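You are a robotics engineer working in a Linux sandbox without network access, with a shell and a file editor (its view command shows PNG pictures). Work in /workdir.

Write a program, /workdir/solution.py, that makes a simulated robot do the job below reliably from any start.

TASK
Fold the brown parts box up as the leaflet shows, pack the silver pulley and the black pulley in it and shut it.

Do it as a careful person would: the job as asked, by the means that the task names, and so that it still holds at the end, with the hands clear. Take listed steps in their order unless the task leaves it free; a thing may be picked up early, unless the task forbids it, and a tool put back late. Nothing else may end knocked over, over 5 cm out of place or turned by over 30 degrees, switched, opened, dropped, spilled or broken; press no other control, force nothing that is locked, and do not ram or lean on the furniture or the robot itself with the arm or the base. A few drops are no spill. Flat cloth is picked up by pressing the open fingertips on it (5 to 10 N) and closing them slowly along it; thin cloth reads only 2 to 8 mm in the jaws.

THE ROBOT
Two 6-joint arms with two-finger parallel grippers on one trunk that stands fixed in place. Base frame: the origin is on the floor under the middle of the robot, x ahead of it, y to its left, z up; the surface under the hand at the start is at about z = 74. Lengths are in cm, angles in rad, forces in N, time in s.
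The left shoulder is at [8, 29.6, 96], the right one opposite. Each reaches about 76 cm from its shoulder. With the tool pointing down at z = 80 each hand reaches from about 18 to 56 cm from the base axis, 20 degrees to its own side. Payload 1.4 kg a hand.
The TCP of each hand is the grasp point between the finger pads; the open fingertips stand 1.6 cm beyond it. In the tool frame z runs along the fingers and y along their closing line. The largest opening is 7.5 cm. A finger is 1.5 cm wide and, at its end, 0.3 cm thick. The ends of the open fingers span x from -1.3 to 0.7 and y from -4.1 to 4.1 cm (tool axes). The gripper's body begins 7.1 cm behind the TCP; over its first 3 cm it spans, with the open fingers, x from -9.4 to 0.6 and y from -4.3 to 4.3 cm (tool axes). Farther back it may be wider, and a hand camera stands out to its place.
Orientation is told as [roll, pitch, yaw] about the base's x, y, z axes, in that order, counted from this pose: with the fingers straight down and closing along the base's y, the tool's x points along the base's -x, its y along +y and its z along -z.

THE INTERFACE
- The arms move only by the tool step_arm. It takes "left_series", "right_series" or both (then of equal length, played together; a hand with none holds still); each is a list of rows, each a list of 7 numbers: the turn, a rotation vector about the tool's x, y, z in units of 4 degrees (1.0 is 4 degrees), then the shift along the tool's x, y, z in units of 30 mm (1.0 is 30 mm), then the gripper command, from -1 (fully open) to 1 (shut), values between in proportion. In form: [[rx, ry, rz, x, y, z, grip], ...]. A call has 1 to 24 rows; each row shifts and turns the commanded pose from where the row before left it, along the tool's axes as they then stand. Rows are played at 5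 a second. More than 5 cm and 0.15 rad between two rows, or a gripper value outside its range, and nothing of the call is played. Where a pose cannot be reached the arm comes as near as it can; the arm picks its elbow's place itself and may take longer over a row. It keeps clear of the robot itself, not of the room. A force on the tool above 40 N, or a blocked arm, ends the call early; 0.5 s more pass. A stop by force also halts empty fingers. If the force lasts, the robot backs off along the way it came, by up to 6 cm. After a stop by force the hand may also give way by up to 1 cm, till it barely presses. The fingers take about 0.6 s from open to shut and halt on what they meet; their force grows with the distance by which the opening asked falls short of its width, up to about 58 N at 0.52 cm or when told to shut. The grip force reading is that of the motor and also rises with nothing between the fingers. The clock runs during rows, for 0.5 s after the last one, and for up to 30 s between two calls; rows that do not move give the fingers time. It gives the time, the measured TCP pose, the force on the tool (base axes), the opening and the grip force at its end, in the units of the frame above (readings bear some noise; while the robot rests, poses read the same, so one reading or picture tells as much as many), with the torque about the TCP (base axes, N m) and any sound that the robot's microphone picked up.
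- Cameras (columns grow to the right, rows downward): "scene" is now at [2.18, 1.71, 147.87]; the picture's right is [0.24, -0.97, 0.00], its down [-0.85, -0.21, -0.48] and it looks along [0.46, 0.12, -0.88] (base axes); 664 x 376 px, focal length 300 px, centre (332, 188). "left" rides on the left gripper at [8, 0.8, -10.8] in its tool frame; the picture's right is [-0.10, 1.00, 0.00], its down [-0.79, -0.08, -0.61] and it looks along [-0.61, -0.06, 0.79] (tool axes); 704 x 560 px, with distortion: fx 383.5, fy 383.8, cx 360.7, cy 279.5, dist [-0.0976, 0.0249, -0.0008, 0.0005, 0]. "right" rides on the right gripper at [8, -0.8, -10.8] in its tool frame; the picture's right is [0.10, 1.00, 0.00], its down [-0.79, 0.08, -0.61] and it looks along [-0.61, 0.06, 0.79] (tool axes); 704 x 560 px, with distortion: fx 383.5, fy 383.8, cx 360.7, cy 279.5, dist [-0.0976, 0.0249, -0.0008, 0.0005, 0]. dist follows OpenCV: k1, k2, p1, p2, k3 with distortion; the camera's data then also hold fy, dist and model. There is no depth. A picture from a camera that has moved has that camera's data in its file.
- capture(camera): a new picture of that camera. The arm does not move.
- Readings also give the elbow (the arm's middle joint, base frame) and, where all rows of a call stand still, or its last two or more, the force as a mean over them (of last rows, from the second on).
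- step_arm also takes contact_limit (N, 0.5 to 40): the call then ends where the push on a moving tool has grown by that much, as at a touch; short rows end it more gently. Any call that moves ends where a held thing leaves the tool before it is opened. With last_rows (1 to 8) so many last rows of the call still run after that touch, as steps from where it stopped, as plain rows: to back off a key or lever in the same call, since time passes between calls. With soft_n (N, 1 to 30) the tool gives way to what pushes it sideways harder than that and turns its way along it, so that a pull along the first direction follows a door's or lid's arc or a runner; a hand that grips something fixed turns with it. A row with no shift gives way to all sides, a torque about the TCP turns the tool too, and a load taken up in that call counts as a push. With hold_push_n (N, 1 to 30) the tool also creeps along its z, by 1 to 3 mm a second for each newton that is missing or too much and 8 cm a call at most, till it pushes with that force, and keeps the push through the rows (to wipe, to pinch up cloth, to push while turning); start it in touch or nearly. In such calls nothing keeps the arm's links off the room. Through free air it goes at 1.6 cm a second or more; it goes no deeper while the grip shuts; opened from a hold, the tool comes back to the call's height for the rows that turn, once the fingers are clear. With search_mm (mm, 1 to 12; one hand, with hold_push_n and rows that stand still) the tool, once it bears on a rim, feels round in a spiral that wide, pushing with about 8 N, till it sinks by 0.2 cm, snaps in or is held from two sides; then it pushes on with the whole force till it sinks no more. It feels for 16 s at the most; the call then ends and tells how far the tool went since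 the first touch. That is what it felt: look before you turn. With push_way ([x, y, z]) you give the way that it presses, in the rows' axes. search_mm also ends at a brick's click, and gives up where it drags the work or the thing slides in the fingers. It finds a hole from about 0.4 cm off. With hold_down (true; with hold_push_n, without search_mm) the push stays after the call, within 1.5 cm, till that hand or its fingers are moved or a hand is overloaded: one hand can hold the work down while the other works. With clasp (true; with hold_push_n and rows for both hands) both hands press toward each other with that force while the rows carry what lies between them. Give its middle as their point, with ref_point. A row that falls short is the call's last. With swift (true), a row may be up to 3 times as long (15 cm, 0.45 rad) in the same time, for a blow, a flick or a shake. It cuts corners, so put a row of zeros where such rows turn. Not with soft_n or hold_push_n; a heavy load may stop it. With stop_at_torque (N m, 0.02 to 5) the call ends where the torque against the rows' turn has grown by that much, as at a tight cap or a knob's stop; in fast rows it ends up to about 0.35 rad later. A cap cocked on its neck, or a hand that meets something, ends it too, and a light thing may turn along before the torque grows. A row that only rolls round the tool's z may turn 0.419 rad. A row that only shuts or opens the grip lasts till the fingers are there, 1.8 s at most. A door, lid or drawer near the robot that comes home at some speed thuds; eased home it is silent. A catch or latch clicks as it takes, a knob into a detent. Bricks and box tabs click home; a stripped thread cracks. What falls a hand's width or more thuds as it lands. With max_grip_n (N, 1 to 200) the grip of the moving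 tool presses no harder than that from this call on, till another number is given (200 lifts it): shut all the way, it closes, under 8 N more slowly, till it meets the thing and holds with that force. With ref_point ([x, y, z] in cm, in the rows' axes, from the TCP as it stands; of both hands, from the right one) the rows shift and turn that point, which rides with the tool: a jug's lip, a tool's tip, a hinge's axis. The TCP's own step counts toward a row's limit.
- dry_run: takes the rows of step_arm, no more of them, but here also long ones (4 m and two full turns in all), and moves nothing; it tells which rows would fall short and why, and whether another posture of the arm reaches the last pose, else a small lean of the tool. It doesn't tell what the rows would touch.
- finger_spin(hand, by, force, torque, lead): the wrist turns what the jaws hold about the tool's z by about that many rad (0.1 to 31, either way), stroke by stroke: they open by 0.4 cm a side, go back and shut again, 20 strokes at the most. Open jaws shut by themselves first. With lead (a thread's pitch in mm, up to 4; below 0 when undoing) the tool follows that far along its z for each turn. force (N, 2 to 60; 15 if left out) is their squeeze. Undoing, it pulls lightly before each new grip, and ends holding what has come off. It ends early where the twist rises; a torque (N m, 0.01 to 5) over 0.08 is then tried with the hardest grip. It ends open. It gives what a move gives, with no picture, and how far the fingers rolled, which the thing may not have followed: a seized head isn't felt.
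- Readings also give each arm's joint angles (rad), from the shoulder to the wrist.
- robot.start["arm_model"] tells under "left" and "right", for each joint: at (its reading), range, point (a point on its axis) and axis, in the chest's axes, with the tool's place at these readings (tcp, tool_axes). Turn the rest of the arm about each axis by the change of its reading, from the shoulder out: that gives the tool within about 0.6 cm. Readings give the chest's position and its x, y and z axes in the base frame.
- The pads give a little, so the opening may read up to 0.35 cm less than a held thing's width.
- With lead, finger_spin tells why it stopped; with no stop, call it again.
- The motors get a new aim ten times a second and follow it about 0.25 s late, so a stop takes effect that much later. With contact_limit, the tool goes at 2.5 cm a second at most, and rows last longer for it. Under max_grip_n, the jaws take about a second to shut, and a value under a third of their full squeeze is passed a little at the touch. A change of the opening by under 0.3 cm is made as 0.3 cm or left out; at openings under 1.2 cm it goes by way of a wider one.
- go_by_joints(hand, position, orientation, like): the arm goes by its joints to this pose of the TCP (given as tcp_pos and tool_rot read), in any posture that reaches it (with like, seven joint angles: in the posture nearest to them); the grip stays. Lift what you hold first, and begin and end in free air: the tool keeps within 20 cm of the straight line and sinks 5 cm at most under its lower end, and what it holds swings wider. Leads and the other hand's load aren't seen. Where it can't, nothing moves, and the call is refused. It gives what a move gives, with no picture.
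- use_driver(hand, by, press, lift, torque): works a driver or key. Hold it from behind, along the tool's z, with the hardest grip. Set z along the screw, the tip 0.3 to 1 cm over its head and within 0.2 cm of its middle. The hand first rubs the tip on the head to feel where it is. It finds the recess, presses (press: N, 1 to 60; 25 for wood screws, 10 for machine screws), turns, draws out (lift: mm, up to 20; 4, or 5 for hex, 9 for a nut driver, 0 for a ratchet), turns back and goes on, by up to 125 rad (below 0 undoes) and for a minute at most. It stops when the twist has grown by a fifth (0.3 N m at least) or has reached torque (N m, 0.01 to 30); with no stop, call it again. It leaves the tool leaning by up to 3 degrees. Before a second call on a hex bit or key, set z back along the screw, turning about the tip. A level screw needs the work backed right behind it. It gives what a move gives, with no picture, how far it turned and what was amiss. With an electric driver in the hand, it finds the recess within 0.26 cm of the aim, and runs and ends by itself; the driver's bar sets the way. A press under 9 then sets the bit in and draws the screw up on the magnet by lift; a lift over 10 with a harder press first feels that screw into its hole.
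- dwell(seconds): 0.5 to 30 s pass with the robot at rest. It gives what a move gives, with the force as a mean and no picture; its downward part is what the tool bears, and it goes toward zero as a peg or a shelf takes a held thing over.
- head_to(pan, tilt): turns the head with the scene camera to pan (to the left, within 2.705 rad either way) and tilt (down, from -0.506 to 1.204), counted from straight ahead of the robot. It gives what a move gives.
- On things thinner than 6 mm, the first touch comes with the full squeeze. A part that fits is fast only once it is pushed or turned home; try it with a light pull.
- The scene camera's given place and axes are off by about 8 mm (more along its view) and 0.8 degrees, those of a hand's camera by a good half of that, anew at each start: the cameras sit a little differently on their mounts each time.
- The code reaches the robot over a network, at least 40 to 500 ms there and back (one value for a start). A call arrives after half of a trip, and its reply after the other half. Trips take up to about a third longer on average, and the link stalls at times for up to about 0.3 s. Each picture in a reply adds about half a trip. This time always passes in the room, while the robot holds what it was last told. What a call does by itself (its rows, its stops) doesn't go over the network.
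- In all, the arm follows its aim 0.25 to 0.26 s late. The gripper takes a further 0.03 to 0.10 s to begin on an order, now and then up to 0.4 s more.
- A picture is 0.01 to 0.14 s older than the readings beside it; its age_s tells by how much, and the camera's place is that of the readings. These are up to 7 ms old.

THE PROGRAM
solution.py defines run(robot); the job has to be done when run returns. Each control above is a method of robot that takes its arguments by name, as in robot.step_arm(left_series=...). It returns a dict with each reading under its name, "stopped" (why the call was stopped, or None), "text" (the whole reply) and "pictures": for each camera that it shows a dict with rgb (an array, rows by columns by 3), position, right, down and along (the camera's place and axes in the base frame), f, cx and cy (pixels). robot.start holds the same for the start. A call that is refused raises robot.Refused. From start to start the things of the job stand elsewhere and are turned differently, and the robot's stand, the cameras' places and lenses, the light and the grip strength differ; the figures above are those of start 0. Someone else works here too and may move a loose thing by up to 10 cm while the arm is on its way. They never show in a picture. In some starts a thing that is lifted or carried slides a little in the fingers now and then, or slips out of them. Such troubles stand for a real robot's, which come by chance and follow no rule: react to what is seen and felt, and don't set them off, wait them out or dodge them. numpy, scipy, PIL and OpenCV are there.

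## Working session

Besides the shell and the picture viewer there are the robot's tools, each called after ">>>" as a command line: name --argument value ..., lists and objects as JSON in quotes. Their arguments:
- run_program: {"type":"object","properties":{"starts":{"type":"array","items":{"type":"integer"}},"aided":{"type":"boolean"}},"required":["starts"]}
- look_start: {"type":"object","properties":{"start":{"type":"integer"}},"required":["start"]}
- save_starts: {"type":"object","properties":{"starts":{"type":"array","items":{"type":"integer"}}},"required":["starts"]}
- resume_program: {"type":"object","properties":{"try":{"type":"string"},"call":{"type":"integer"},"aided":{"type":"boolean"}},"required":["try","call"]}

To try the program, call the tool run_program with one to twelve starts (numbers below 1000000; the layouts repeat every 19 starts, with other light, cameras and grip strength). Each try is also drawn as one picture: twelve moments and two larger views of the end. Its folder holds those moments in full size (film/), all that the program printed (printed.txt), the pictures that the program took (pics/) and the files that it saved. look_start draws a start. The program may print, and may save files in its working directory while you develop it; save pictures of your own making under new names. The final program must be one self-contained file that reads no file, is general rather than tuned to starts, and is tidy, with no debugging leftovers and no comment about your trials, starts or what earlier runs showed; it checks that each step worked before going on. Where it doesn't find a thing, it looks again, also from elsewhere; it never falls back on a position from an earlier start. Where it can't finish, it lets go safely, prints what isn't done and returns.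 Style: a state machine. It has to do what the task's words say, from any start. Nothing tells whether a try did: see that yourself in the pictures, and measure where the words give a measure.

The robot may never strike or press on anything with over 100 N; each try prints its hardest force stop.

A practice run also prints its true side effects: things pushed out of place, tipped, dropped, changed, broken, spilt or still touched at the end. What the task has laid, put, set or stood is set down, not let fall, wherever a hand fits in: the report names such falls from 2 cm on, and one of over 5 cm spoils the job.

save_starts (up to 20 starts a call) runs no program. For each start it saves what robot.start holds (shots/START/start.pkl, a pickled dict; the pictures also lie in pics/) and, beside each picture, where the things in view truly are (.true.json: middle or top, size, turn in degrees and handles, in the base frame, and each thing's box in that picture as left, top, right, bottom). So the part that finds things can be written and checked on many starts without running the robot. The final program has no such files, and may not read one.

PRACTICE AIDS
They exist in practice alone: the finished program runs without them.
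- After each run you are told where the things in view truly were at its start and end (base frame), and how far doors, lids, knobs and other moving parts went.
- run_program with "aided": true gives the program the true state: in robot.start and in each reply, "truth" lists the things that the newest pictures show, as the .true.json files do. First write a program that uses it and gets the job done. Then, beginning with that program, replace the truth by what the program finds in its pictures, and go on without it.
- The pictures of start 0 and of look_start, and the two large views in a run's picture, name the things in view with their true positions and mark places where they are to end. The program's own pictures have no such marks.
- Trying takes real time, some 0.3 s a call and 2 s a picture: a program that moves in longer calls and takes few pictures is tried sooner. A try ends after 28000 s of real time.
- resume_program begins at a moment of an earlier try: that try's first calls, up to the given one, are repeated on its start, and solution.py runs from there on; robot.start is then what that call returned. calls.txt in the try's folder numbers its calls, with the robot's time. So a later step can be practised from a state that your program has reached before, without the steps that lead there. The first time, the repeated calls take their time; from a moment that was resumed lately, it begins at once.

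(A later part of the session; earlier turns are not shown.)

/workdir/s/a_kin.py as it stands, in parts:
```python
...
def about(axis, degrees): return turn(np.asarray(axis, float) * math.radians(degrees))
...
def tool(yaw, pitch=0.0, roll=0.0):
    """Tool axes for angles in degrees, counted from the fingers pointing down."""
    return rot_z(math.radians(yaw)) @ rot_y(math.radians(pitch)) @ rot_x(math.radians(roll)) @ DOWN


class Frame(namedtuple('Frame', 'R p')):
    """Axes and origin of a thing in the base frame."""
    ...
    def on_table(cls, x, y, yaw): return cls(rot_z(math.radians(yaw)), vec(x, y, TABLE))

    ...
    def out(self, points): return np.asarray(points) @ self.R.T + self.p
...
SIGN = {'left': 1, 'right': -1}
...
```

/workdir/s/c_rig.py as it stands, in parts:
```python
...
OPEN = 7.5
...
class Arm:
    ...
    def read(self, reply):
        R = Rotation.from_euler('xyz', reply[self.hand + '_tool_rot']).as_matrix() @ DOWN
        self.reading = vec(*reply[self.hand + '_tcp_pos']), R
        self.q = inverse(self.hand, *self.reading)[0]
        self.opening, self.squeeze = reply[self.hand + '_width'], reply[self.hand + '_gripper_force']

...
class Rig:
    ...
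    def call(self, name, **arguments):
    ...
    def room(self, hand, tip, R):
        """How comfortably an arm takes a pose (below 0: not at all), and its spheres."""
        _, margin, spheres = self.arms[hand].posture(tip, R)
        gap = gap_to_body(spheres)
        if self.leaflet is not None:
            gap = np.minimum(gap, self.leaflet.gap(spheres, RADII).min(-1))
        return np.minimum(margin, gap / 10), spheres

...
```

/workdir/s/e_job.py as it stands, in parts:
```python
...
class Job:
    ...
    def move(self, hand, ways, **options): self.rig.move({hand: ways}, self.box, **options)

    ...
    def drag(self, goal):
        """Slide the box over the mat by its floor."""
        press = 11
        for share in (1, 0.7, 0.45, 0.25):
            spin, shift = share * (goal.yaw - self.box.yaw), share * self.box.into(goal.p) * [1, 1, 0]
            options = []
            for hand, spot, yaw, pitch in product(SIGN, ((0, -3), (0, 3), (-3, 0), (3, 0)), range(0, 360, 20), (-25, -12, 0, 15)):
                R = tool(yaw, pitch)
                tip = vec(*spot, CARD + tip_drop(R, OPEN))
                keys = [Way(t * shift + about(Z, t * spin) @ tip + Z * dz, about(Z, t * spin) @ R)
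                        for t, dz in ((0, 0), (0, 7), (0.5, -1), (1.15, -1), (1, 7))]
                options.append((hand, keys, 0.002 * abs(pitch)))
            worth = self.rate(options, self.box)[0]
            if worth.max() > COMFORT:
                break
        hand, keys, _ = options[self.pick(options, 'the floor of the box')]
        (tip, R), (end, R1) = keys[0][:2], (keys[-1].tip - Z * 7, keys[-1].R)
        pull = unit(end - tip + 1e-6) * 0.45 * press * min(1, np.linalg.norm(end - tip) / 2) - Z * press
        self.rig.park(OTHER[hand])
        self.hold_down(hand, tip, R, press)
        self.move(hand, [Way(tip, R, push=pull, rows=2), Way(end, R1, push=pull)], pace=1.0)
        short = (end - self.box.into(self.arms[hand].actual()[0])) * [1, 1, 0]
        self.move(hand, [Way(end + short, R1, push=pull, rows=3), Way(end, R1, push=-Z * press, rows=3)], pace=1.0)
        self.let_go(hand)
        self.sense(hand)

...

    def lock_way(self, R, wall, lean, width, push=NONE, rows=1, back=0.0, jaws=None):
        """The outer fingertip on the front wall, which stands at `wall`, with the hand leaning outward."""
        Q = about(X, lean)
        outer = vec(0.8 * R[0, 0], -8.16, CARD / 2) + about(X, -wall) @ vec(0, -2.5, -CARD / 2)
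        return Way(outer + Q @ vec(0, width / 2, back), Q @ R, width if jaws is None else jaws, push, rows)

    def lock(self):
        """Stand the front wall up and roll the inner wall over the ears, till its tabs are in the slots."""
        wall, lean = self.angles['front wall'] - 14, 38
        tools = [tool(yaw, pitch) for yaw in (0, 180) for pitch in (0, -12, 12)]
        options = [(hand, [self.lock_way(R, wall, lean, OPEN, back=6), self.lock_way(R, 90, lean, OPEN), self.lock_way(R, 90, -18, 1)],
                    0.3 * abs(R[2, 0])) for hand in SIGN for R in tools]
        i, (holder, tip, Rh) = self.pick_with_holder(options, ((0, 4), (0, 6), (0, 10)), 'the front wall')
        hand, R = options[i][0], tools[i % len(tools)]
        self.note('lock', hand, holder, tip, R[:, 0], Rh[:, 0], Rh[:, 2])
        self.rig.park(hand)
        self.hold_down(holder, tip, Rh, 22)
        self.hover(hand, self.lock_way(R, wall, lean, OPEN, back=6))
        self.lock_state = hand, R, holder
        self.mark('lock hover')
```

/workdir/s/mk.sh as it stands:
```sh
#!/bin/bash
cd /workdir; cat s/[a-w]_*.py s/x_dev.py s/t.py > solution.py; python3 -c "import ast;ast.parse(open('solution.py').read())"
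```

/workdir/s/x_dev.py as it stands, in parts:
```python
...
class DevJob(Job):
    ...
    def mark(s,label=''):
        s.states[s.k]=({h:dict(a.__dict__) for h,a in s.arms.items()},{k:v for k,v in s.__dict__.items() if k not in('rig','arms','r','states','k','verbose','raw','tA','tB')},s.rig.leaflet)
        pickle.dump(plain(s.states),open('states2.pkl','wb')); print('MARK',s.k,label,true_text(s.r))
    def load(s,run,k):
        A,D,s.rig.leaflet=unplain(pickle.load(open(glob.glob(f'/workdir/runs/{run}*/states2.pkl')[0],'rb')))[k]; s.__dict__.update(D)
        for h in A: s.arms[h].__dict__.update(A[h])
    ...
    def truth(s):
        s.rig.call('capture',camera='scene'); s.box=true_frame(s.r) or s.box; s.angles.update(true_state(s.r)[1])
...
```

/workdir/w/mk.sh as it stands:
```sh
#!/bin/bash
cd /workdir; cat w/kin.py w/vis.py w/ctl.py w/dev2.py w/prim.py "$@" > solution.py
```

```bash
cd /workdir; head -32 runs/051_start6/printed.txt | cut -c1-200; cat w/feas.py | head -40; cat >> w/off.py <<'E'
class Fake:
    class Refused(Exception): pass
    def __init__(s): s.start=pickle.load(open('/workdir/shots/6/start.pkl','rb'))
def job(run,k):
    j=DevJob(Fake(),run,k); return j
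E
cat > w/e.py <<'E'
exec(open('/workdir/w/off.py').read())
j=job('051',234); print(j.box.p,j.box.yaw)
for bx,by in ((41.5,13.4),(40,11),(40,7),(40,3),(40,-2),(38,7),(43,7)):
  j.box=Frame.on_table(bx,by,0); print(bx,by)
  for hand in SIGN:
    for yaw in (0,180):
        o=[]
        for pitch in (-12,0,12):
            R=tool(yaw,pitch)
            W=[j.lock_way(R,29,38,OPEN,back=6),j.lock_way(R,90,38,OPEN),j.lock_way(R,90,-18,1)]
            o.append(np.array([j.rig.room(hand,j.box.out(w.tip),j.box.R@w.R)[0] for w in W]))
        print('  ',hand,yaw,*o)
E
python3 w/e.py
```

```text
122 pair the left front ear 0.26 
122 ear right left [ 0.  20.   0.3] [-0.24  0.   -0.97] [-0.84  0.5   0.21] 
129 held left front ear LS=77 LFE=131 RFE=76 B(40.0,11.1,74.1,-3.0,0)
  see 133 right [ 0.01 -0.44 -0.1 ] 322/0.51 388/0.68 LFE=77
MARK 133 left front ear LS=76 LFE=78 B(40.0,11.1,74.2,-3.0,0)
133 pair the right back ear 0.3 
133 ear left right [  0.  -13.    0.3] [ 0.  0. -1.] [-0.5  -0.87  0.  ] 
141 held right back ear LS=76 RS=71 LFE=78 RFE=76 RBE=141 B(40.0,11.1,74.2,-3.0,0)
  see 145 left [-0.04  0.57 -0.11] 222/0.38 427/0.67 RBE=83
MARK 145 right back ear LS=76 RS=71 LFE=78 RFE=76 RBE=84 B(40.0,11.1,74.2,-3.0,0)
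145 pair the left back ear 0.3 
145 ear left right [  0.  -13.    0.3] [ 0.  0. -1.] [-0.5  -0.87  0.  ] 
  see 151 left [-0.22  0.52 -0.39] 202/0.58 341/0.67 BAD LFE 74 true 78
153 held left back ear LS=75 RS=71 LFE=78 RFE=76 LBE=136 RBE=84 B(40.0,11.1,74.2,-3.0,0)
  see 157 left [-0.22  0.57 -0.3 ] 293/0.55 430/0.59 LBE=81 BAD LFE 73 true 78
MARK 157 left back ear LS=75 RS=71 LFE=78 RFE=76 LBE=81 RBE=84 B(40.0,11.1,74.2,-3.0,0)
157 pinch inner wall left [  0.   -12.73   0.3 ] 0.0 
  see 161 left [0.3  0.1  0.01] 218/0.43 297/0.69 BAD LFE 73 true 78
165 held inner wall 3.04 LS=75 RS=72 LFE=78 RFE=76 LBE=81 RBE=84 WT=7 IW=28 B(40.2,11.1,74.2,-3.0,0)
  see 168 left [ 0.32  0.06 -0.04] 186/0.49 296/0.73 IW=-2 WT=8 BAD LFE 72 true 78
MARK 168 inner wall LS=75 RS=76 LFE=78 RFE=76 LBE=81 RBE=84 IW=9 B(40.7,11.6,74.2,-4.0,0)
168 pinch inner wall left [  0.   -12.73   0.3 ] 0.0 
  see 171 left [ 0.33  0.11 -0.01] 215/0.47 293/0.71 BAD LFE 72 true 78
175 held inner wall 3.0 LS=75 RS=76 LFE=78 RFE=76 LBE=81 RBE=84 WT=4 IW=43 B(40.8,11.5,74.1,-4.0,0)
  see 178 left [0.32 0.04 0.  ] 192/0.51 285/0.77 IW=19 WT=1 BAD LFE 71 true 77
MARK 178 inner wall LS=75 RS=76 LFE=77 RFE=76 LBE=81 RBE=84 IW=21 B(41.2,11.9,74.2,-4.0,0)
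178 pinch inner wall left [ -1.   -12.73   0.3 ] 0.0 
  see 181 left [ 0.31  0.12 -0.04] 256/0.40 260/0.70 BAD LFE 70 true 77
184 held inner wall LS=75 RS=76 LFE=77 RFE=76 LBE=80 RBE=84 WT=12 IW=56 B(41.3,12.7,74.2,-4.0,0)
  see 187 left [ 0.29  0.05 -0.04] 207/0.47 271/0.71 IW=17 WT=11 BAD LFE 70 true 77
MARK 187 inner wall LS=75 RS=76 LFE=77 RFE=76 LBE=80 RBE=84 IW=30 B(41.3,12.7,74.2,-4.0,0)
187 pinch inner wall left [  0.   -12.73   0.3 ] 0.0 
exec(open('/workdir/w/kin.py').read())
TIP = np.array([-0.27, 0, 1.82])
d2r=math.radians
def ori(yaw,pitch=0,roll=0): return Rz(d2r(yaw))@Ry(d2r(pitch))@Rx(d2r(roll))@R0
X=np.load('/workdir/w/col.npy'); S=X[:28].reshape(7,4); S=np.r_[S,S[:4]*[1,-1,1,1]]
def vik(h,p,R):
    s=1 if h=='left' else -1
    A=R@R0; p3=p-A@np.array([-4.4,0,-16.63]); W=p3-[6,30*s,96]
    az=np.arctan2(W[...,1],W[...,0]); c,sn=np.cos(az),np.sin(az)
    B0=c[...,None]*A[...,0,:]+sn[...,None]*A[...,1,:]; B1=-sn[...,None]*A[...,0,:]+c[...,None]*A[...,1,:]; B2=A[...,2,:]
    a=np.arcsin(np.clip(-B1[...,2],-1,1)); t=np.arctan2(B0[...,2],B2[...,2]); b=np.arctan2(B1[...,0],B1[...,1])
    r=np.hypot(W[...,0],W[...,1])-2+7.4*np.sin(t); z=W[...,2]+7.4*np.cos(t)
    L1,L2=26.4,math.hypot(24.5,6); d=np.hypot(r,z); e=np.arccos(np.clip((d*d-L1*L1-L2*L2)/(2*L1*L2),-1,1))
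    q2=np.arctan2(r,z)-np.arctan2(L2*np.sin(e),L1+L2*np.cos(e)); q3=e+math.atan2(6,24.5)
    q=np.stack([-s*az,q2,q3,t-q2-q3+math.pi,s*a+math.pi/2,s*b],-1)
    m=np.minimum(np.minimum(q-LO,HI-q).min(-1),(L1+L2-d)/10)
    def pt(r,z): return np.stack([6+(r+2)*c,30*s+(r+2)*sn,96+z],-1)
    p1=pt(L1*np.sin(q2),L1*np.cos(q2)); p2=pt(r,z)
    cs=np.concatenate([p[...,None,:]+np.einsum('...ij,kj->...ki',R,S[:,:3]),np.stack([(p1+p2)/2,p1*.25+p2*.75,p2,(p2+p3)/2,p3],-2)],-2)
    return q,m,cs
RAD=np.r_[S[:,3],X[28:33]]
def body(c):
    dx=c[...,0]-X[33]; dz=np.abs(c[...,2]-X[34])-X[35]
    return (np.hypot(np.maximum(dx,0),np.maximum(dz,0))+np.minimum(np.maximum(dx,dz),0)-RAD).min(-1)
def score(h,tip,R):
    R=np.broadcast_to(R,tip.shape[:-1]+(3,3))
    q,m,c=vik(h,tip-R@TIP,R); return np.minimum(m,body(c)/10)
if __name__=='__main__':
    xs=np.arange(24,59,2.); ys=np.arange(30,-31,-4.); G=np.stack(np.meshgrid(xs,ys,indexing='ij'),-1); G=np.concatenate([G,np.full(G.shape[:2]+(1,),74.)],-1)
    import sys
    rmax=float(sys.argv[1]); PIT=eval(sys.argv[2]); out=[]
    for psi in eval(sys.argv[3]):
        u=-np.array([math.cos(d2r(psi)),math.sin(d2r(psi)),0]); ax=np.cross(u,[0,0,1]); best={}
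        for h in ('left','right'):
            b=np.full(G.shape[:2],-9.)
            for flip in (0,1):
                for pit in PIT:
                    R=ori(psi+90+180*flip,pit); Q=Rot.from_rotvec(ax*d2r(rmax)).as_matrix()
                    m=np.min([score(h,G+u*.5+[0,0,5],R),score(h,G+u*.5-[0,0,3],R),score(h,G-u*2-[0,0,2],Q@R)],0); b=np.maximum(b,m)
            best[h]=b>.15
[41.66 13.53 73.99] -3.979017622457535
41.5 13.4
   left 0 [-0.35  0.08  1.  ] [-0.56 -0.36  0.88] [-0.83 -0.46  0.52]
   left 180 [-0.59 -0.52 -0.66] [-0.49 -0.17 -0.54] [-0.1  -0.19 -0.44]
   right 0 [ 0.94  0.89 -0.09] [ 0.93  0.97 -0.42] [ 0.71  0.52 -0.74]
   right 180 [-0.58 -0.44 -0.35] [-0.39 -0.27 -0.15] [-0.24 -0.14 -0.12]
40 11
   left 0 [-0.37 -0.02  0.85] [-0.64 -0.38  0.91] [-0.9  -0.48  0.57]
   left 180 [-0.59 -0.53 -0.58] [-0.5  -0.11 -0.46] [-0.19 -0.12 -0.36]
   right 0 [0.8  0.74 0.19] [ 0.92  0.96 -0.14] [ 0.75  0.76 -0.46]
   right 180 [-0.62 -0.47 -0.27] [-0.43 -0.29 -0.15] [-0.27 -0.16 -0.12]
40 7
   left 0 [-0.67 -0.3   0.85] [-0.95 -0.47  0.87] [-1.19 -0.75  0.48]
   left 180 [-0.87 -0.53 -0.49] [-0.57 -0.44 -0.38] [-0.42 -0.07 -0.28]
   right 0 [0.8  0.74 0.45] [0.89 0.93 0.12] [ 0.71  0.82 -0.23]
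   right 180 [-0.75 -0.57 -0.24] [-0.54 -0.38 -0.2 ] [-0.37 -0.23 -0.18]
40 3
   left 0 [-1.01 -0.49  0.85] [-1.27 -0.78  0.73] [-1.49 -1.03  0.28]
   left 180 [-1.2  -0.7  -0.42] [-0.91 -0.45 -0.3 ] [-0.59 -0.35 -0.21]
   right 0 [0.8  0.74 0.59] [0.86 0.9  0.31] [ 0.66  0.81 -0.07]
   right 180 [-0.88 -0.69 -0.3 ] [-0.68 -0.49 -0.26] [-0.48 -0.32 -0.24]
40 -2
   left 0 [-1.44 -0.91  0.83] [-1.68 -1.18  0.43] [-1.88 -1.41 -0.  ]
   left 180 [-1.61 -1.11 -0.33] [-1.34 -0.81 -0.22] [-1.04 -0.5  -0.14]
   right 0 [0.8  0.74 0.73] [0.84 0.87 0.46] [0.57 0.77 0.16]
   right 180 [-1.07 -0.86 -0.38] [-0.87 -0.65 -0.35] [-0.66 -0.46 -0.34]
38 7
   left 0 [-0.57 -0.32  0.65] [-0.83 -0.41  0.91] [-1.06 -0.61  0.6 ]
   left 180 [-0.76 -0.54 -0.46] [-0.52 -0.3  -0.34] [-0.43 -0.03 -0.25]
   right 0 [0.61 0.54 0.49] [0.89 0.79 0.21] [ 0.78  0.82 -0.23]
   right 180 [-0.72 -0.54 -0.21] [-0.51 -0.35 -0.17] [-0.33 -0.2  -0.14]
43 7
   left 0 [-0.84 -0.34  1.11] [-1.13 -0.67  0.69] [-1.39 -0.96  0.22]
   left 180 [-1.05 -0.59 -0.54] [-0.73 -0.42 -0.42] [-0.39 -0.12 -0.33]
   right 0 [0.99 1.04 0.31] [ 0.88  0.92 -0.11] [ 0.6   0.63 -0.42]
   right 180 [-0.79 -0.62 -0.28] [-0.58 -0.43 -0.25] [-0.41 -0.28 -0.23]
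```

```bash
cd /workdir; python3 - <<'E'
p='s/e_job.py'; s=open(p).read()
s=s.replace("for yaw in (0, 180) for pitch in (0, -12, 12)]","for yaw in (0, 180) for pitch in (0, -10, 10)]")
s=s.replace("self.lock_way(R, 90, -18, 1)]","self.lock_way(R, 90, -12, 1)]")
s=s.replace("product(SIGN, ((0, -3), (0, 3), (-3, 0), (3, 0)), range","product(SIGN, ((0, 0), (0, 3)), range")
open(p,'w').write(s)
E
cat > s/t.py <<'E'
def run(robot):
    j=DevJob(robot,'051',234)
    j.drag(Frame.on_table(40,7,0)); j.mark('drag')
    j.lock()
    hand,R,holder=j.lock_state; j.verbose=True
    w0=j.angles['front wall']
    L=lambda *a,**k: j.lock_way(R,*a,**k)
    j.move(hand,[L(w0-14,38,OPEN,rows=6)],max_grip_n=25)
    def n(a,f): return about(X,-a)@Z*f
    for seg in np.array_split(np.linspace(w0,90,9),3):
        j.move(hand,[L(a,38,OPEN,n(a,6*(a-w0)/(90-w0)),2) for a in seg])
    j.move(hand,[L(90,38,OPEN,Y*8,3)]); j.mark('upright')
    j.rig.call('capture',camera=hand)
    for lean,w,down in ((38,4.6,2),(32,3.9,5),(22,3.3,5),(12,2.8,4),(4,2.3,3),(-2,1.8,2),(-7,1.4,2),(-12,1.0,2),(-12,0,2)):
        j.move(hand,[L(90,lean,max(w,1.2),Y*8-Z*down,4,jaws=w)])
    j.mark('squeezed'); j.rig.call('capture',camera=hand)
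E
sh s/mk.sh
```

```text
(no output)
```

>>> resume_program --try "051_start6" --call 234 --aided true

```text
start 6: the program crashed; ended at 676 s after 7 calls; force stops 0; side effects: none; picture: runs/052_start6/film.png
truly, at the start (base frame, cm): brown parts box middle [34.8, 3.3, 74.1], turned -19.0 degrees; silver pulley middle [51.8, -10.0, 75.3], turned 134.0 degrees; brown parts box inside top [34.9, 3.5, 74.3], turned -19.0 degrees; black pulley middle [29.3, -18.9, 75.3], turned 109.0 degrees; brown parts box left back ear middle [27.6, 16.4, 74.1], turned to 0.0 degrees (shut 90.0, open 0.0); brown parts box back wall middle [38.1, 12.9, 74.1], turned to -0.0 degrees (shut 90.0, open 0.0); brown parts box left side middle [24.3, 6.9, 74.1], turned to 0.0 degrees (shut 90.0, open 0.0); brown parts box left lid wing middle [31.7, 25.5, 74.1], turned to 0.0 degrees (shut 90.0, open 0.0); brown parts box lid middle [41.2, 22.0, 74.1], turned to 0.0 degrees (shut 90.0, open 0.0); brown parts box inner wall middle [30.1, -10.5, 74.1], turned to 0.0 degrees (shut 90.0, open 0.0); brown parts box right back ear middle [48.6, 9.3, 74.1], turned to 0.0 degrees (shut 90.0, open 0.0); brown parts box left front ear middle [21.0, -2.8, 74.1], turned to 0.0 degrees (shut 90.0, open 0.0); brown parts box wall top middle [30.8, -8.4, 74.1], turned to 0.0 degrees (shut 90.0, open 0.0); brown parts box front wall middle [31.6, -6.3, 74.1], turned to -0.0 degrees (shut 90.0, open 0.0); brown parts box right side middle [45.3, -0.3, 74.1], turned to 0.0 degrees (shut 90.0, open 0.0); brown parts box right lid wing middle [50.9, 19.0, 74.1], turned to 0.0 degrees (shut 90.0, open 0.0)
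truly, at the end (base frame, cm): brown parts box middle [40.1, 8.6, 74.2], turned -4.0 degrees; silver pulley middle [51.8, -10.0, 75.3], turned 134.0 degrees; brown parts box inside top [40.1, 8.8, 74.3], turned -4.0 degrees; black pulley middle [29.3, -18.9, 75.3], turned 109.0 degrees; brown parts box inner wall middle [39.3, -1.8, 78.8], turned to 80.6 degrees (shut 90.0, open 0.0); brown parts box front wall middle [39.4, -1.0, 75.5], turned to 42.4 degrees (shut 90.0, open 0.0); brown parts box wall top middle [39.3, -2.7, 77.0], turned to 0.9 degrees (shut 90.0, open 0.0); brown parts box left front ear middle [32.1, 0.8, 76.6], turned to 77.5 degrees (shut 90.0, open 0.0); brown parts box right front ear middle [47.0, -0.3, 76.7], turned to 75.8 degrees (shut 90.0, open 0.0); brown parts box left side middle [30.4, 9.3, 76.1], turned to 75.1 degrees (shut 90.0, open 0.0); brown parts box right side middle [49.8, 7.9, 76.0], turned to 72.5 degrees (shut 90.0, open 0.0); brown parts box right back ear middle [48.2, 16.1, 76.7], turned to 83.3 degrees (shut 90.0, open 0.0); brown parts box left back ear middle [33.1, 17.3, 76.6], turned to 80.3 degrees (shut 90.0, open 0.0); brown parts box back wall middle [40.8, 18.7, 74.2], turned to 0.0 degrees (shut 90.0, open 0.0); brown parts box lid middle [41.5, 28.3, 74.2], turned to -0.0 degrees (shut 90.0, open 0.0); brown parts box left lid wing middle [31.3, 29.3, 74.2], turned to 0.0 degrees (shut 90.0, open 0.0)
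truly, parts that move: brown parts box left back ear turns from 90 (shut) to 0 (open) degrees: 0 at the start, -0.5 to 136.5 on the way, 80.3 at the end; brown parts box back wall turns from 90 (shut) to 0 (open) degrees: -0 at the start, -0.4 to 0.1 on the way, 0 at the end; brown parts box left side turns from 90 (shut) to 0 (open) degrees: 0 at the start, 0 to 81.3 on the way, 75.1 at the end; brown parts box left lid wing turns from 90 (shut) to 0 (open) degrees: 0 at the start, 0 to 0 on the way, 0 at the end; brown parts box lid turns from 90 (shut) to 0 (open) degrees: 0 at the start, -0.2 to 0.1 on the way, -0 at the end; brown parts box inner wall turns from 90 (shut) to 0 (open) degrees: 0 at the start, 0 to 138.7 on the way, 80.6 at the end; brown parts box right back ear turns from 90 (shut) to 0 (open) degrees: 0 at the start, 0 to 141.4 on the way, 83.3 at the end; brown parts box left front ear turns from 90 (shut) to 0 (open) degrees: 0 at the start, -0.5 to 131.3 on the way, 77.5 at the end
  see 241 left [ 0.83  5.14 -0.72] 499/-0.17 430/0.15
MARK 241 drag LS=75 RS=72 LFE=78 RFE=76 LBE=80 RBE=83 FW=42 IW=81 B(40.1,8.6,74.2,-4.0,0)
Traceback (most recent call last):
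  File "solution.py", line 988, in run
    j.lock()
    ~~~~~~^^
  File "solution.py", line 893, in lock
    i, (holder, tip, Rh) = self.pick_with_holder(options, ((0, 4), (0, 6), (0, 10)), 'the front wall')
                           ~~~~~~~~~~~~~~~~~~~~~^^^^^^^^^^^^^^^^^^^^^^^^^^^^^^^^^^^^^^^^^^^^^^^^^^^^^^
  File "solution.py", line 699, in pick_with_holder
    raise Setback(f'the hands cannot work together at {what}')
<run_path>.Setback: the hands cannot work together at the front wall
```

```bash
cd /workdir; cat runs/052_start6/printed.txt | cut -c1-230
```

```text
  see 241 left [ 0.83  5.14 -0.72] 499/-0.17 430/0.15
MARK 241 drag LS=75 RS=72 LFE=78 RFE=76 LBE=80 RBE=83 FW=42 IW=81 B(40.1,8.6,74.2,-4.0,0)
Traceback (most recent call last):
  File "solution.py", line 988, in run
    j.lock()
    ~~~~~~^^
  File "solution.py", line 893, in lock
    i, (holder, tip, Rh) = self.pick_with_holder(options, ((0, 4), (0, 6), (0, 10)), 'the front wall')
                           ~~~~~~~~~~~~~~~~~~~~~^^^^^^^^^^^^^^^^^^^^^^^^^^^^^^^^^^^^^^^^^^^^^^^^^^^^^^
  File "solution.py", line 699, in pick_with_holder
    raise Setback(f'the hands cannot work together at {what}')
<run_path>.Setback: the hands cannot work together at the front wall
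```

```bash
cd /workdir; python3 - <<'E'
p='s/t.py'; s=open(p).read()
s=s.replace("""j=DevJob(robot,'051',234)
    j.drag(Frame.on_table(40,7,0)); j.mark('drag')
""","""j=DevJob(robot,'052',241); j.truth()
""")
open(p,'w').write(s)
E
sh s/mk.sh
cat > w/e.py <<'E'
exec(open('/workdir/w/off.py').read())
j=job('052',241); j.box=Frame.on_table(40.1,8.6,-4)
class Stop(Exception): pass
def park(*a): raise Stop
j.rig.park=park
try: j.lock()
except Stop: pass
E
python3 w/e.py
```

```text
241 pair the front wall 0.25 
241 lock right left [ 0.   10.    0.63] [-0.98  0.   -0.17] [-0.44  0.76 -0.47] [ 0.23 -0.41 -0.88] 
```

```bash
cd /workdir; sed -i 's/((0, 4), (0, 6), (0, 10)), .the front wall./((0, 2), (0, 4), (0, 5.5)), '"'the front wall'"'/' s/e_job.py; grep -n "'the front wall'" s/e_job.py; sh s/mk.sh; python3 w/e.py
```

```text
319:        i, (holder, tip, Rh) = self.pick_with_holder(options, ((0, 2), (0, 4), (0, 5.5)), 'the front wall')
241 pair the front wall 0.14 
241 lock right left [0.   5.5  0.63] [-1.  0.  0.] [-0.44  0.76 -0.47] [ 0.23 -0.41 -0.88] 
```

>>> resume_program --try "052_start6" --call 241 --aided true

```text
start 6: the program ran to its end; ended at 731 s after 22 calls; force stops 0; side effects: pk box is still touched; pk box front is still touched; pk box roll is still touched; pk box inner is still touched; picture: runs/053_start6/film.png
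truly, at the start (base frame, cm): brown parts box middle [34.8, 3.3, 74.1], turned -19.0 degrees; silver pulley middle [51.8, -10.0, 75.3], turned 134.0 degrees; brown parts box inside top [34.9, 3.5, 74.3], turned -19.0 degrees; black pulley middle [29.3, -18.9, 75.3], turned 109.0 degrees; brown parts box left back ear middle [27.6, 16.4, 74.1], turned to 0.0 degrees (shut 90.0, open 0.0); brown parts box back wall middle [38.1, 12.9, 74.1], turned to -0.0 degrees (shut 90.0, open 0.0); brown parts box left side middle [24.3, 6.9, 74.1], turned to 0.0 degrees (shut 90.0, open 0.0); brown parts box left lid wing middle [31.7, 25.5, 74.1], turned to 0.0 degrees (shut 90.0, open 0.0); brown parts box lid middle [41.2, 22.0, 74.1], turned to 0.0 degrees (shut 90.0, open 0.0); brown parts box inner wall middle [30.1, -10.5, 74.1], turned to 0.0 degrees (shut 90.0, open 0.0); brown parts box right back ear middle [48.6, 9.3, 74.1], turned to 0.0 degrees (shut 90.0, open 0.0); brown parts box left front ear middle [21.0, -2.8, 74.1], turned to 0.0 degrees (shut 90.0, open 0.0); brown parts box wall top middle [30.8, -8.4, 74.1], turned to 0.0 degrees (shut 90.0, open 0.0); brown parts box front wall middle [31.6, -6.3, 74.1], turned to -0.0 degrees (shut 90.0, open 0.0); brown parts box right side middle [45.3, -0.3, 74.1], turned to 0.0 degrees (shut 90.0, open 0.0); brown parts box right lid wing middle [50.9, 19.0, 74.1], turned to 0.0 degrees (shut 90.0, open 0.0)
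truly, at the end (base frame, cm): brown parts box middle [40.1, 9.1, 74.1], turned -3.0 degrees; silver pulley middle [51.8, -10.0, 75.3], turned 134.0 degrees; brown parts box inside top [40.2, 9.3, 74.3], turned -3.0 degrees; black pulley middle [29.3, -18.9, 75.3], turned 109.0 degrees; brown parts box wall top middle [39.7, 1.1, 78.4], turned to 10.4 degrees (shut 90.0, open 0.0); brown parts box inner wall middle [39.8, 2.4, 77.3], turned to 126.0 degrees (shut 90.0, open 0.0); brown parts box front wall middle [39.7, 1.0, 76.1], turned to 90.7 degrees (shut 90.0, open 0.0); brown parts box back wall middle [40.7, 19.2, 74.1], turned to 0.0 degrees (shut 90.0, open 0.0); brown parts box left front ear middle [32.8, 1.7, 76.3], turned to 90.3 degrees (shut 90.0, open 0.0); brown parts box left back ear middle [33.5, 17.7, 76.3], turned to 80.3 degrees (shut 90.0, open 0.0); brown parts box right back ear middle [47.8, 16.8, 76.3], turned to 83.3 degrees (shut 90.0, open 0.0); brown parts box right front ear middle [46.6, 0.9, 76.3], turned to 90.3 degrees (shut 90.0, open 0.0); brown parts box left side middle [30.8, 9.6, 76.1], turned to 83.8 degrees (shut 90.0, open 0.0); brown parts box right side middle [49.5, 8.6, 76.1], turned to 83.8 degrees (shut 90.0, open 0.0); brown parts box lid middle [41.3, 28.8, 74.2], turned to -0.0 degrees (shut 90.0, open 0.0); brown parts box left lid wing middle [31.1, 29.6, 74.2], turned to 0.0 degrees (shut 90.0, open 0.0)
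truly, parts that move: brown parts box left back ear turns from 90 (shut) to 0 (open) degrees: 0 at the start, 0 to 80.3 on the way, 80.3 at the end; brown parts box back wall turns from 90 (shut) to 0 (open) degrees: -0 at the start, -0 to -0 on the way, 0 at the end; brown parts box left side turns from 90 (shut) to 0 (open) degrees: 0 at the start, 0 to 83.8 on the way, 83.8 at the end; brown parts box left lid wing turns from 90 (shut) to 0 (open) degrees: 0 at the start, 0 to 0 on the way, 0 at the end; brown parts box lid turns from 90 (shut) to 0 (open) degrees: 0 at the start, 0 to 0 on the way, -0 at the end; brown parts box inner wall turns from 90 (shut) to 0 (open) degrees: 0 at the start, 0 to 126 on the way, 126 at the end; brown parts box right back ear turns from 90 (shut) to 0 (open) degrees: 0 at the start, 0 to 83.3 on the way, 83.3 at the end; brown parts box left front ear turns from 90 (shut) to 0 (open) degrees: 0 at the start, 0 to 91.7 on the way, 90.3 at the end
75 RS=72 LFE=78 RFE=76 LBE=80 RBE=83 FW=42 IW=81 B(40.1,8.6,74.1,-4.0,0)
  248 r to [-0.8  -7.48  3.51] err [-0.14 -0.25  0.13] [-0.2  0.1 -0.1] w7.5 g0.1 LS=75 RS=72 LFE=78 RFE=76 LBE=80 RBE=83 FW=42 IW=81 B(40.1,8.6,74.1,-4.0,0)
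  249 r to [-0.8  -6.79  4.4 ] err [-0.04 -0.02 -0.02] [ 0.2  0.3 -0. ] w7.5 g0.0 LS=75 RS=72 LFE=78 RFE=76 LBE=80 RBE=83 FW=52 IW=81 B(40.1,8.6,74.1,-4.0,0)
  250 r to [-0.8  -6.11  4.79] err [-0.04 -0.1  -0.1 ] [-0.1 -0.   0.1] w7.5 g0.0 LS=75 RS=72 LFE=81 RFE=80 LBE=80 RBE=83 FW=64 IW=81 B(40.1,8.6,74.1,-4.0,0)
  251 r to [-0.8  -5.35  4.96] err [-0.07 -0.13 -0.03] [-0.3 -0.2 -0.2] w7.5 g0.2 LS=75 RS=72 LFE=87 RFE=86 LBE=80 RBE=83 FW=81 IW=81 B(40.1,8.6,74.1,-4.0,0)
  252 r to [-0.8  -5.35  4.96] err [-0.08  0.29  0.07] [ 0.1 -0.5  0.2] w7.5 g0.0 LS=75 RS=72 LFE=91 RFE=91 LBE=80 RBE=83 FW=91 IW=81 B(40.1,8.6,74.1,-4.0,0)
MARK 252 upright LS=75 RS=72 LFE=91 RFE=91 LBE=80 RBE=83 FW=91 IW=81 B(40.1,8.6,74.1,-4.0,0)
  254 r to [-0.8  -6.5   4.07] err [-0.01  0.51  0.09] [-0.1 -0.7  0.2] w4.9 g2.2 LS=75 RS=72 LFE=92 RFE=91 LBE=80 RBE=83 FW=91 IW=80 B(40.1,8.8,74.1,-4.0,0)
  255 r to [-0.8  -6.66  3.68] err [-0.05  0.39  0.07] [ 0.9 -0.1  0.2] w4.0 g4.1 LS=75 RS=73 LFE=92 RFE=91 LBE=80 RBE=83 FW=91 IW=89 B(40.1,8.8,74.1,-4.0,0)
  256 r to [-0.8  -6.78  3.27] err [-0.05  0.48  0.45] [ 1.8 -0.1  0.3] w3.4 g5.6 LS=75 RS=74 LFE=91 RFE=91 LBE=80 RBE=83 FW=91 WT=2 IW=94 B(40.1,8.8,74.1,-4.0,0)
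  257 r to [-0.8  -6.94  2.94] err [0.05 0.59 0.79] [2.1 0.  0.3] w3.0 g14.0 LS=76 RS=76 LFE=90 RFE=90 LBE=80 RBE=83 FW=91 WT=2 IW=101 B(40.1,8.8,74.1,-4.0,0)
  258 r to [-0.8  -7.16  2.73] err [0.09 0.75 0.96] [2.8 0.1 0.1] w2.7 g19.7 LS=77 RS=77 LFE=90 RFE=90 LBE=80 RBE=83 FW=91 WT=3 IW=106 B(40.1,8.9,74.1,-4.0,0)
  259 r to [-0.8  -7.41  2.62] err [0.14 0.96 1.05] [3.1 0.4 0.1] w2.6 g20.8 LS=78 RS=78 LFE=91 RFE=91 LBE=80 RBE=83 FW=91 WT=5 IW=107 B(40.1,8.9,74.1,-4.0,0)
  260 r to [-0.8  -7.62  2.56] err [0.18 1.16 1.06] [ 3.5  0.4 -0. ] w2.5 g21.9 LS=79 RS=79 LFE=91 RFE=91 LBE=80 RBE=83 FW=91 WT=7 IW=110 B(40.1,8.9,74.1,-4.0,0)
  261 r to [-0.8  -7.72  2.53] err [0.22 1.25 1.08] [ 3.9  0.2 -0. ] w2.5 g22.9 LS=79 RS=79 LFE=91 RFE=91 LBE=80 RBE=83 FW=91 WT=9 IW=111 B(40.1,8.9,74.1,-4.0,0)
  262 r to [-0.8  -7.72  2.53] err [0.27 0.94 1.16] [ 2.8 -0.4 -0.1] w1.4 g20.4 LS=84 RS=84 LFE=90 RFE=90 LBE=80 RBE=83 FW=91 WT=10 IW=126 B(40.1,9.1,74.1,-3.0,0)
MARK 262 squeezed LS=84 RS=84 LFE=90 RFE=90 LBE=80 RBE=83 FW=91 WT=10 IW=126 B(40.1,9.1,74.1,-3.0,0)
```

```bash
cd /workdir; cat runs/053_start6/printed.txt | cut -c1-230
```

```text
242 pair the front wall 0.14 
242 lock right left [0.   5.5  0.63] [-1.  0.  0.] [-0.44  0.76 -0.47] [ 0.23 -0.41 -0.88] 
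MARK 247 lock hover LS=75 RS=72 LFE=78 RFE=76 LBE=80 RBE=83 FW=42 IW=81 B(40.1,8.6,74.1,-4.0,0)
  248 r to [-0.8  -7.48  3.51] err [-0.14 -0.25  0.13] [-0.2  0.1 -0.1] w7.5 g0.1 LS=75 RS=72 LFE=78 RFE=76 LBE=80 RBE=83 FW=42 IW=81 B(40.1,8.6,74.1,-4.0,0)
  249 r to [-0.8  -6.79  4.4 ] err [-0.04 -0.02 -0.02] [ 0.2  0.3 -0. ] w7.5 g0.0 LS=75 RS=72 LFE=78 RFE=76 LBE=80 RBE=83 FW=52 IW=81 B(40.1,8.6,74.1,-4.0,0)
  250 r to [-0.8  -6.11  4.79] err [-0.04 -0.1  -0.1 ] [-0.1 -0.   0.1] w7.5 g0.0 LS=75 RS=72 LFE=81 RFE=80 LBE=80 RBE=83 FW=64 IW=81 B(40.1,8.6,74.1,-4.0,0)
  251 r to [-0.8  -5.35  4.96] err [-0.07 -0.13 -0.03] [-0.3 -0.2 -0.2] w7.5 g0.2 LS=75 RS=72 LFE=87 RFE=86 LBE=80 RBE=83 FW=81 IW=81 B(40.1,8.6,74.1,-4.0,0)
  252 r to [-0.8  -5.35  4.96] err [-0.08  0.29  0.07] [ 0.1 -0.5  0.2] w7.5 g0.0 LS=75 RS=72 LFE=91 RFE=91 LBE=80 RBE=83 FW=91 IW=81 B(40.1,8.6,74.1,-4.0,0)
MARK 252 upright LS=75 RS=72 LFE=91 RFE=91 LBE=80 RBE=83 FW=91 IW=81 B(40.1,8.6,74.1,-4.0,0)
  254 r to [-0.8  -6.5   4.07] err [-0.01  0.51  0.09] [-0.1 -0.7  0.2] w4.9 g2.2 LS=75 RS=72 LFE=92 RFE=91 LBE=80 RBE=83 FW=91 IW=80 B(40.1,8.8,74.1,-4.0,0)
  255 r to [-0.8  -6.66  3.68] err [-0.05  0.39  0.07] [ 0.9 -0.1  0.2] w4.0 g4.1 LS=75 RS=73 LFE=92 RFE=91 LBE=80 RBE=83 FW=91 IW=89 B(40.1,8.8,74.1,-4.0,0)
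  256 r to [-0.8  -6.78  3.27] err [-0.05  0.48  0.45] [ 1.8 -0.1  0.3] w3.4 g5.6 LS=75 RS=74 LFE=91 RFE=91 LBE=80 RBE=83 FW=91 WT=2 IW=94 B(40.1,8.8,74.1,-4.0,0)
  257 r to [-0.8  -6.94  2.94] err [0.05 0.59 0.79] [2.1 0.  0.3] w3.0 g14.0 LS=76 RS=76 LFE=90 RFE=90 LBE=80 RBE=83 FW=91 WT=2 IW=101 B(40.1,8.8,74.1,-4.0,0)
  258 r to [-0.8  -7.16  2.73] err [0.09 0.75 0.96] [2.8 0.1 0.1] w2.7 g19.7 LS=77 RS=77 LFE=90 RFE=90 LBE=80 RBE=83 FW=91 WT=3 IW=106 B(40.1,8.9,74.1,-4.0,0)
  259 r to [-0.8  -7.41  2.62] err [0.14 0.96 1.05] [3.1 0.4 0.1] w2.6 g20.8 LS=78 RS=78 LFE=91 RFE=91 LBE=80 RBE=83 FW=91 WT=5 IW=107 B(40.1,8.9,74.1,-4.0,0)
  260 r to [-0.8  -7.62  2.56] err [0.18 1.16 1.06] [ 3.5  0.4 -0. ] w2.5 g21.9 LS=79 RS=79 LFE=91 RFE=91 LBE=80 RBE=83 FW=91 WT=7 IW=110 B(40.1,8.9,74.1,-4.0,0)
  261 r to [-0.8  -7.72  2.53] err [0.22 1.25 1.08] [ 3.9  0.2 -0. ] w2.5 g22.9 LS=79 RS=79 LFE=91 RFE=91 LBE=80 RBE=83 FW=91 WT=9 IW=111 B(40.1,8.9,74.1,-4.0,0)
  262 r to [-0.8  -7.72  2.53] err [0.27 0.94 1.16] [ 2.8 -0.4 -0.1] w1.4 g20.4 LS=84 RS=84 LFE=90 RFE=90 LBE=80 RBE=83 FW=91 WT=10 IW=126 B(40.1,9.1,74.1,-3.0,0)
MARK 262 squeezed LS=84 RS=84 LFE=90 RFE=90 LBE=80 RBE=83 FW=91 WT=10 IW=126 B(40.1,9.1,74.1,-3.0,0)
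```

```bash
cd /workdir; sed -i 's/def lock_way(self, R, wall, lean, width, push=NONE, rows=1, back=0.0, jaws=None):/def lock_way(self, R, wall, lean, width, push=NONE, rows=1, back=0.0, jaws=None, height=2.5):/; s/vec(0, -2.5, -CARD \/ 2)/vec(0, -height, -CARD \/ 2)/' s/e_job.py
cat > s/t.py <<'E'
def run(robot):
    j=DevJob(robot,'053',252)
    hand,R,holder=j.lock_state; j.verbose=True
    L=lambda *a,**k: j.lock_way(R,*a,**k)
    for lean,w,h,down in ((38,4.3,2.5,3),(30,3.7,2.45,9),(18,3.2,2.35,13),(8,2.8,2.2,15),(0,2.3,1.95,15),(-4,1.7,1.7,15),(-6,1.2,1.5,13),(-6,0,1.4,12),(-6,0,1.4,12)):
        j.move(hand,[L(90,lean,max(w,1.0),Y*6-Z*down,4,jaws=w,height=h)],max_grip_n=25)
    j.mark('squeezed'); j.rig.call('capture',camera=hand)
E
sh s/mk.sh
```

```text
(no output)
```

>>> resume_program --try "053_start6" --call 252 --aided true

```text
start 6: the program ran to its end; ended at 712 s after 10 calls; force stops 0; side effects: pk box is still touched; pk box front is still touched; pk box roll is still touched; pk box inner is still touched; picture: runs/054_start6/film.png
truly, at the start (base frame, cm): brown parts box middle [34.8, 3.3, 74.1], turned -19.0 degrees; silver pulley middle [51.8, -10.0, 75.3], turned 134.0 degrees; brown parts box inside top [34.9, 3.5, 74.3], turned -19.0 degrees; black pulley middle [29.3, -18.9, 75.3], turned 109.0 degrees; brown parts box left back ear middle [27.6, 16.4, 74.1], turned to 0.0 degrees (shut 90.0, open 0.0); brown parts box back wall middle [38.1, 12.9, 74.1], turned to -0.0 degrees (shut 90.0, open 0.0); brown parts box left side middle [24.3, 6.9, 74.1], turned to 0.0 degrees (shut 90.0, open 0.0); brown parts box left lid wing middle [31.7, 25.5, 74.1], turned to 0.0 degrees (shut 90.0, open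 0.0); brown parts box lid middle [41.2, 22.0, 74.1], turned to 0.0 degrees (shut 90.0, open 0.0); brown parts box inner wall middle [30.1, -10.5, 74.1], turned to 0.0 degrees (shut 90.0, open 0.0); brown parts box right back ear middle [48.6, 9.3, 74.1], turned to 0.0 degrees (shut 90.0, open 0.0); brown parts box left front ear middle [21.0, -2.8, 74.1], turned to 0.0 degrees (shut 90.0, open 0.0); brown parts box wall top middle [30.8, -8.4, 74.1], turned to 0.0 degrees (shut 90.0, open 0.0); brown parts box front wall middle [31.6, -6.3, 74.1], turned to -0.0 degrees (shut 90.0, open 0.0); brown parts box right side middle [45.3, -0.3, 74.1], turned to 0.0 degrees (shut 90.0, open 0.0); brown parts box right lid wing middle [50.9, 19.0, 74.1], turned to 0.0 degrees (shut 90.0, open 0.0)
truly, at the end (base frame, cm): brown parts box middle [40.1, 8.7, 74.1], turned -4.0 degrees; silver pulley middle [51.8, -10.0, 75.3], turned 134.0 degrees; brown parts box inside top [40.1, 8.9, 74.3], turned -4.0 degrees; black pulley middle [29.3, -18.9, 75.3], turned 109.0 degrees; brown parts box inner wall middle [39.7, 2.6, 78.3], turned to 104.3 degrees (shut 90.0, open 0.0); brown parts box wall top middle [39.5, 0.7, 78.4], turned to -3.9 degrees (shut 90.0, open 0.0); brown parts box front wall middle [39.5, 0.7, 76.1], turned to 92.1 degrees (shut 90.0, open 0.0); brown parts box back wall middle [40.8, 18.8, 74.1], turned to 0.0 degrees (shut 90.0, open 0.0); brown parts box left front ear middle [32.4, 2.2, 76.5], turned to 109.3 degrees (shut 90.0, open 0.0); brown parts box left back ear middle [33.3, 17.4, 76.4], turned to 80.3 degrees (shut 90.0, open 0.0); brown parts box right back ear middle [47.8, 16.3, 76.4], turned to 83.3 degrees (shut 90.0, open 0.0); brown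 parts box right front ear middle [46.9, 1.6, 76.4], turned to 117.9 degrees (shut 90.0, open 0.0); brown parts box left side middle [30.6, 9.4, 76.1], turned to 80.2 degrees (shut 90.0, open 0.0); brown parts box right side middle [49.5, 8.1, 76.1], turned to 81.8 degrees (shut 90.0, open 0.0); brown parts box lid middle [41.4, 28.4, 74.1], turned to -0.0 degrees (shut 90.0, open 0.0); brown parts box left lid wing middle [31.3, 29.3, 74.2], turned to 0.0 degrees (shut 90.0, open 0.0)
truly, parts that move: brown parts box left back ear turns from 90 (shut) to 0 (open) degrees: 0 at the start, 0 to 80.3 on the way, 80.3 at the end; brown parts box back wall turns from 90 (shut) to 0 (open) degrees: -0 at the start, -0 to -0 on the way, 0 at the end; brown parts box left side turns from 90 (shut) to 0 (open) degrees: 0 at the start, 0 to 80.2 on the way, 80.2 at the end; brown parts box left lid wing turns from 90 (shut) to 0 (open) degrees: 0 at the start, 0 to 0 on the way, 0 at the end; brown parts box lid turns from 90 (shut) to 0 (open) degrees: 0 at the start, 0 to 0 on the way, -0 at the end; brown parts box inner wall turns from 90 (shut) to 0 (open) degrees: 0 at the start, 0 to 104.3 on the way, 104.3 at the end; brown parts box right back ear turns from 90 (shut) to 0 (open) degrees: 0 at the start, 0 to 83.3 on the way, 83.3 at the end; brown parts box left front ear turns from 90 (shut) to 0 (open) degrees: 0 at the start, 0 to 109.7 on the way, 109.3 at the end
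  253 r to [-0.8  -6.62  3.97] err [-0.1   0.05 -0.35] [-1.1 -0.4 -0. ] w4.9 g1.8 LS=75 RS=72 LFE=86 RFE=86 LBE=80 RBE=83 FW=79 IW=80 B(40.1,8.7,74.1,-4.0,0)
  254 r to [-0.8  -6.71  3.53] err [-0.13 -0.21 -0.57] [-0.4 -0.2  0.1] w4.1 g22.5 LS=75 RS=72 LFE=84 RFE=89 LBE=80 RBE=83 FW=72 IW=100 B(40.1,8.7,74.1,-4.0,0)
  255 r to [-0.8  -6.79  2.99] err [-0.08 -0.25 -0.64] [-1.  -0.2  0.1] w3.7 g20.4 LS=75 RS=74 LFE=84 RFE=89 LBE=80 RBE=83 FW=72 WT=-3 IW=103 B(40.1,8.7,74.1,-4.0,0)
  256 r to [-0.8  -6.92  2.54] err [-0.05  0.25 -0.46] [ 0.2 -0.3 -0.1] w3.6 g23.4 LS=76 RS=75 LFE=94 RFE=102 LBE=80 RBE=83 FW=82 WT=-4 IW=104 B(40.1,8.7,74.1,-4.0,0)
  257 r to [-0.8  -7.16  2.1 ] err [ 0.04  0.77 -0.18] [ 2.  -0.5 -0.1] w3.6 g23.1 LS=78 RS=78 LFE=104 RFE=112 LBE=80 RBE=83 FW=88 WT=-4 IW=104 B(40.1,8.7,74.1,-4.0,0)
  258 r to [-0.8  -7.46  1.79] err [ 0.08  1.21 -0.01] [ 2.6 -0.5 -0.1] w3.6 g22.8 LS=79 RS=80 LFE=108 RFE=117 LBE=80 RBE=83 FW=91 WT=-4 IW=104 B(40.1,8.7,74.1,-4.0,0)
  259 r to [-0.8  -7.71  1.59] err [0.1  1.48 0.2 ] [ 3.5 -0.4 -0.1] w3.6 g23.0 LS=80 RS=81 LFE=110 RFE=118 LBE=80 RBE=83 FW=92 WT=-4 IW=104 B(40.1,8.7,74.1,-4.0,0)
  260 r to [-0.8  -7.81  1.5 ] err [0.1  1.57 0.31] [ 3.1 -0.4 -0.1] w3.6 g22.3 LS=80 RS=82 LFE=110 RFE=118 LBE=80 RBE=83 FW=92 WT=-4 IW=104 B(40.1,8.7,74.1,-4.0,0)
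  261 r to [-0.8  -7.81  1.5 ] err [0.1  1.56 0.31] [ 3.1 -0.4 -0.1] w3.6 g22.8 LS=80 RS=82 LFE=109 RFE=118 LBE=80 RBE=83 FW=92 WT=-4 IW=104 B(40.1,8.7,74.1,-4.0,0)
MARK 261 squeezed LS=80 RS=82 LFE=109 RFE=118 LBE=80 RBE=83 FW=92 WT=-4 IW=104 B(40.1,8.7,74.1,-4.0,0)
```

```bash
cd /workdir; cat > s/t.py <<'E'
def run(robot):
    j=DevJob(robot,'053',252)
    hand,R,holder=j.lock_state; j.verbose=True
    L=lambda *a,**k: j.lock_way(R,*a,**k)
    for lean,w,h,fi,down in ((38,7.5,2.8,11,0),(38,3.8,2.8,11,0),(30,3.3,2.7,10,8),(18,2.9,2.5,9,13),(8,2.5,2.3,9,15),(0,2.1,2.0,9,15),(-4,1.6,1.8,9,15),(-6,1.2,1.6,9,13),(-6,0,1.5,9,12),(-6,0,1.5,9,12)):
        j.move(hand,[L(90,lean,max(w,1.0),Y*fi-Z*down,4,jaws=w,height=h)],max_grip_n=25)
    j.mark('squeezed'); j.rig.call('capture',camera=hand)
E
sh s/mk.sh
```

```text
(no output)
```

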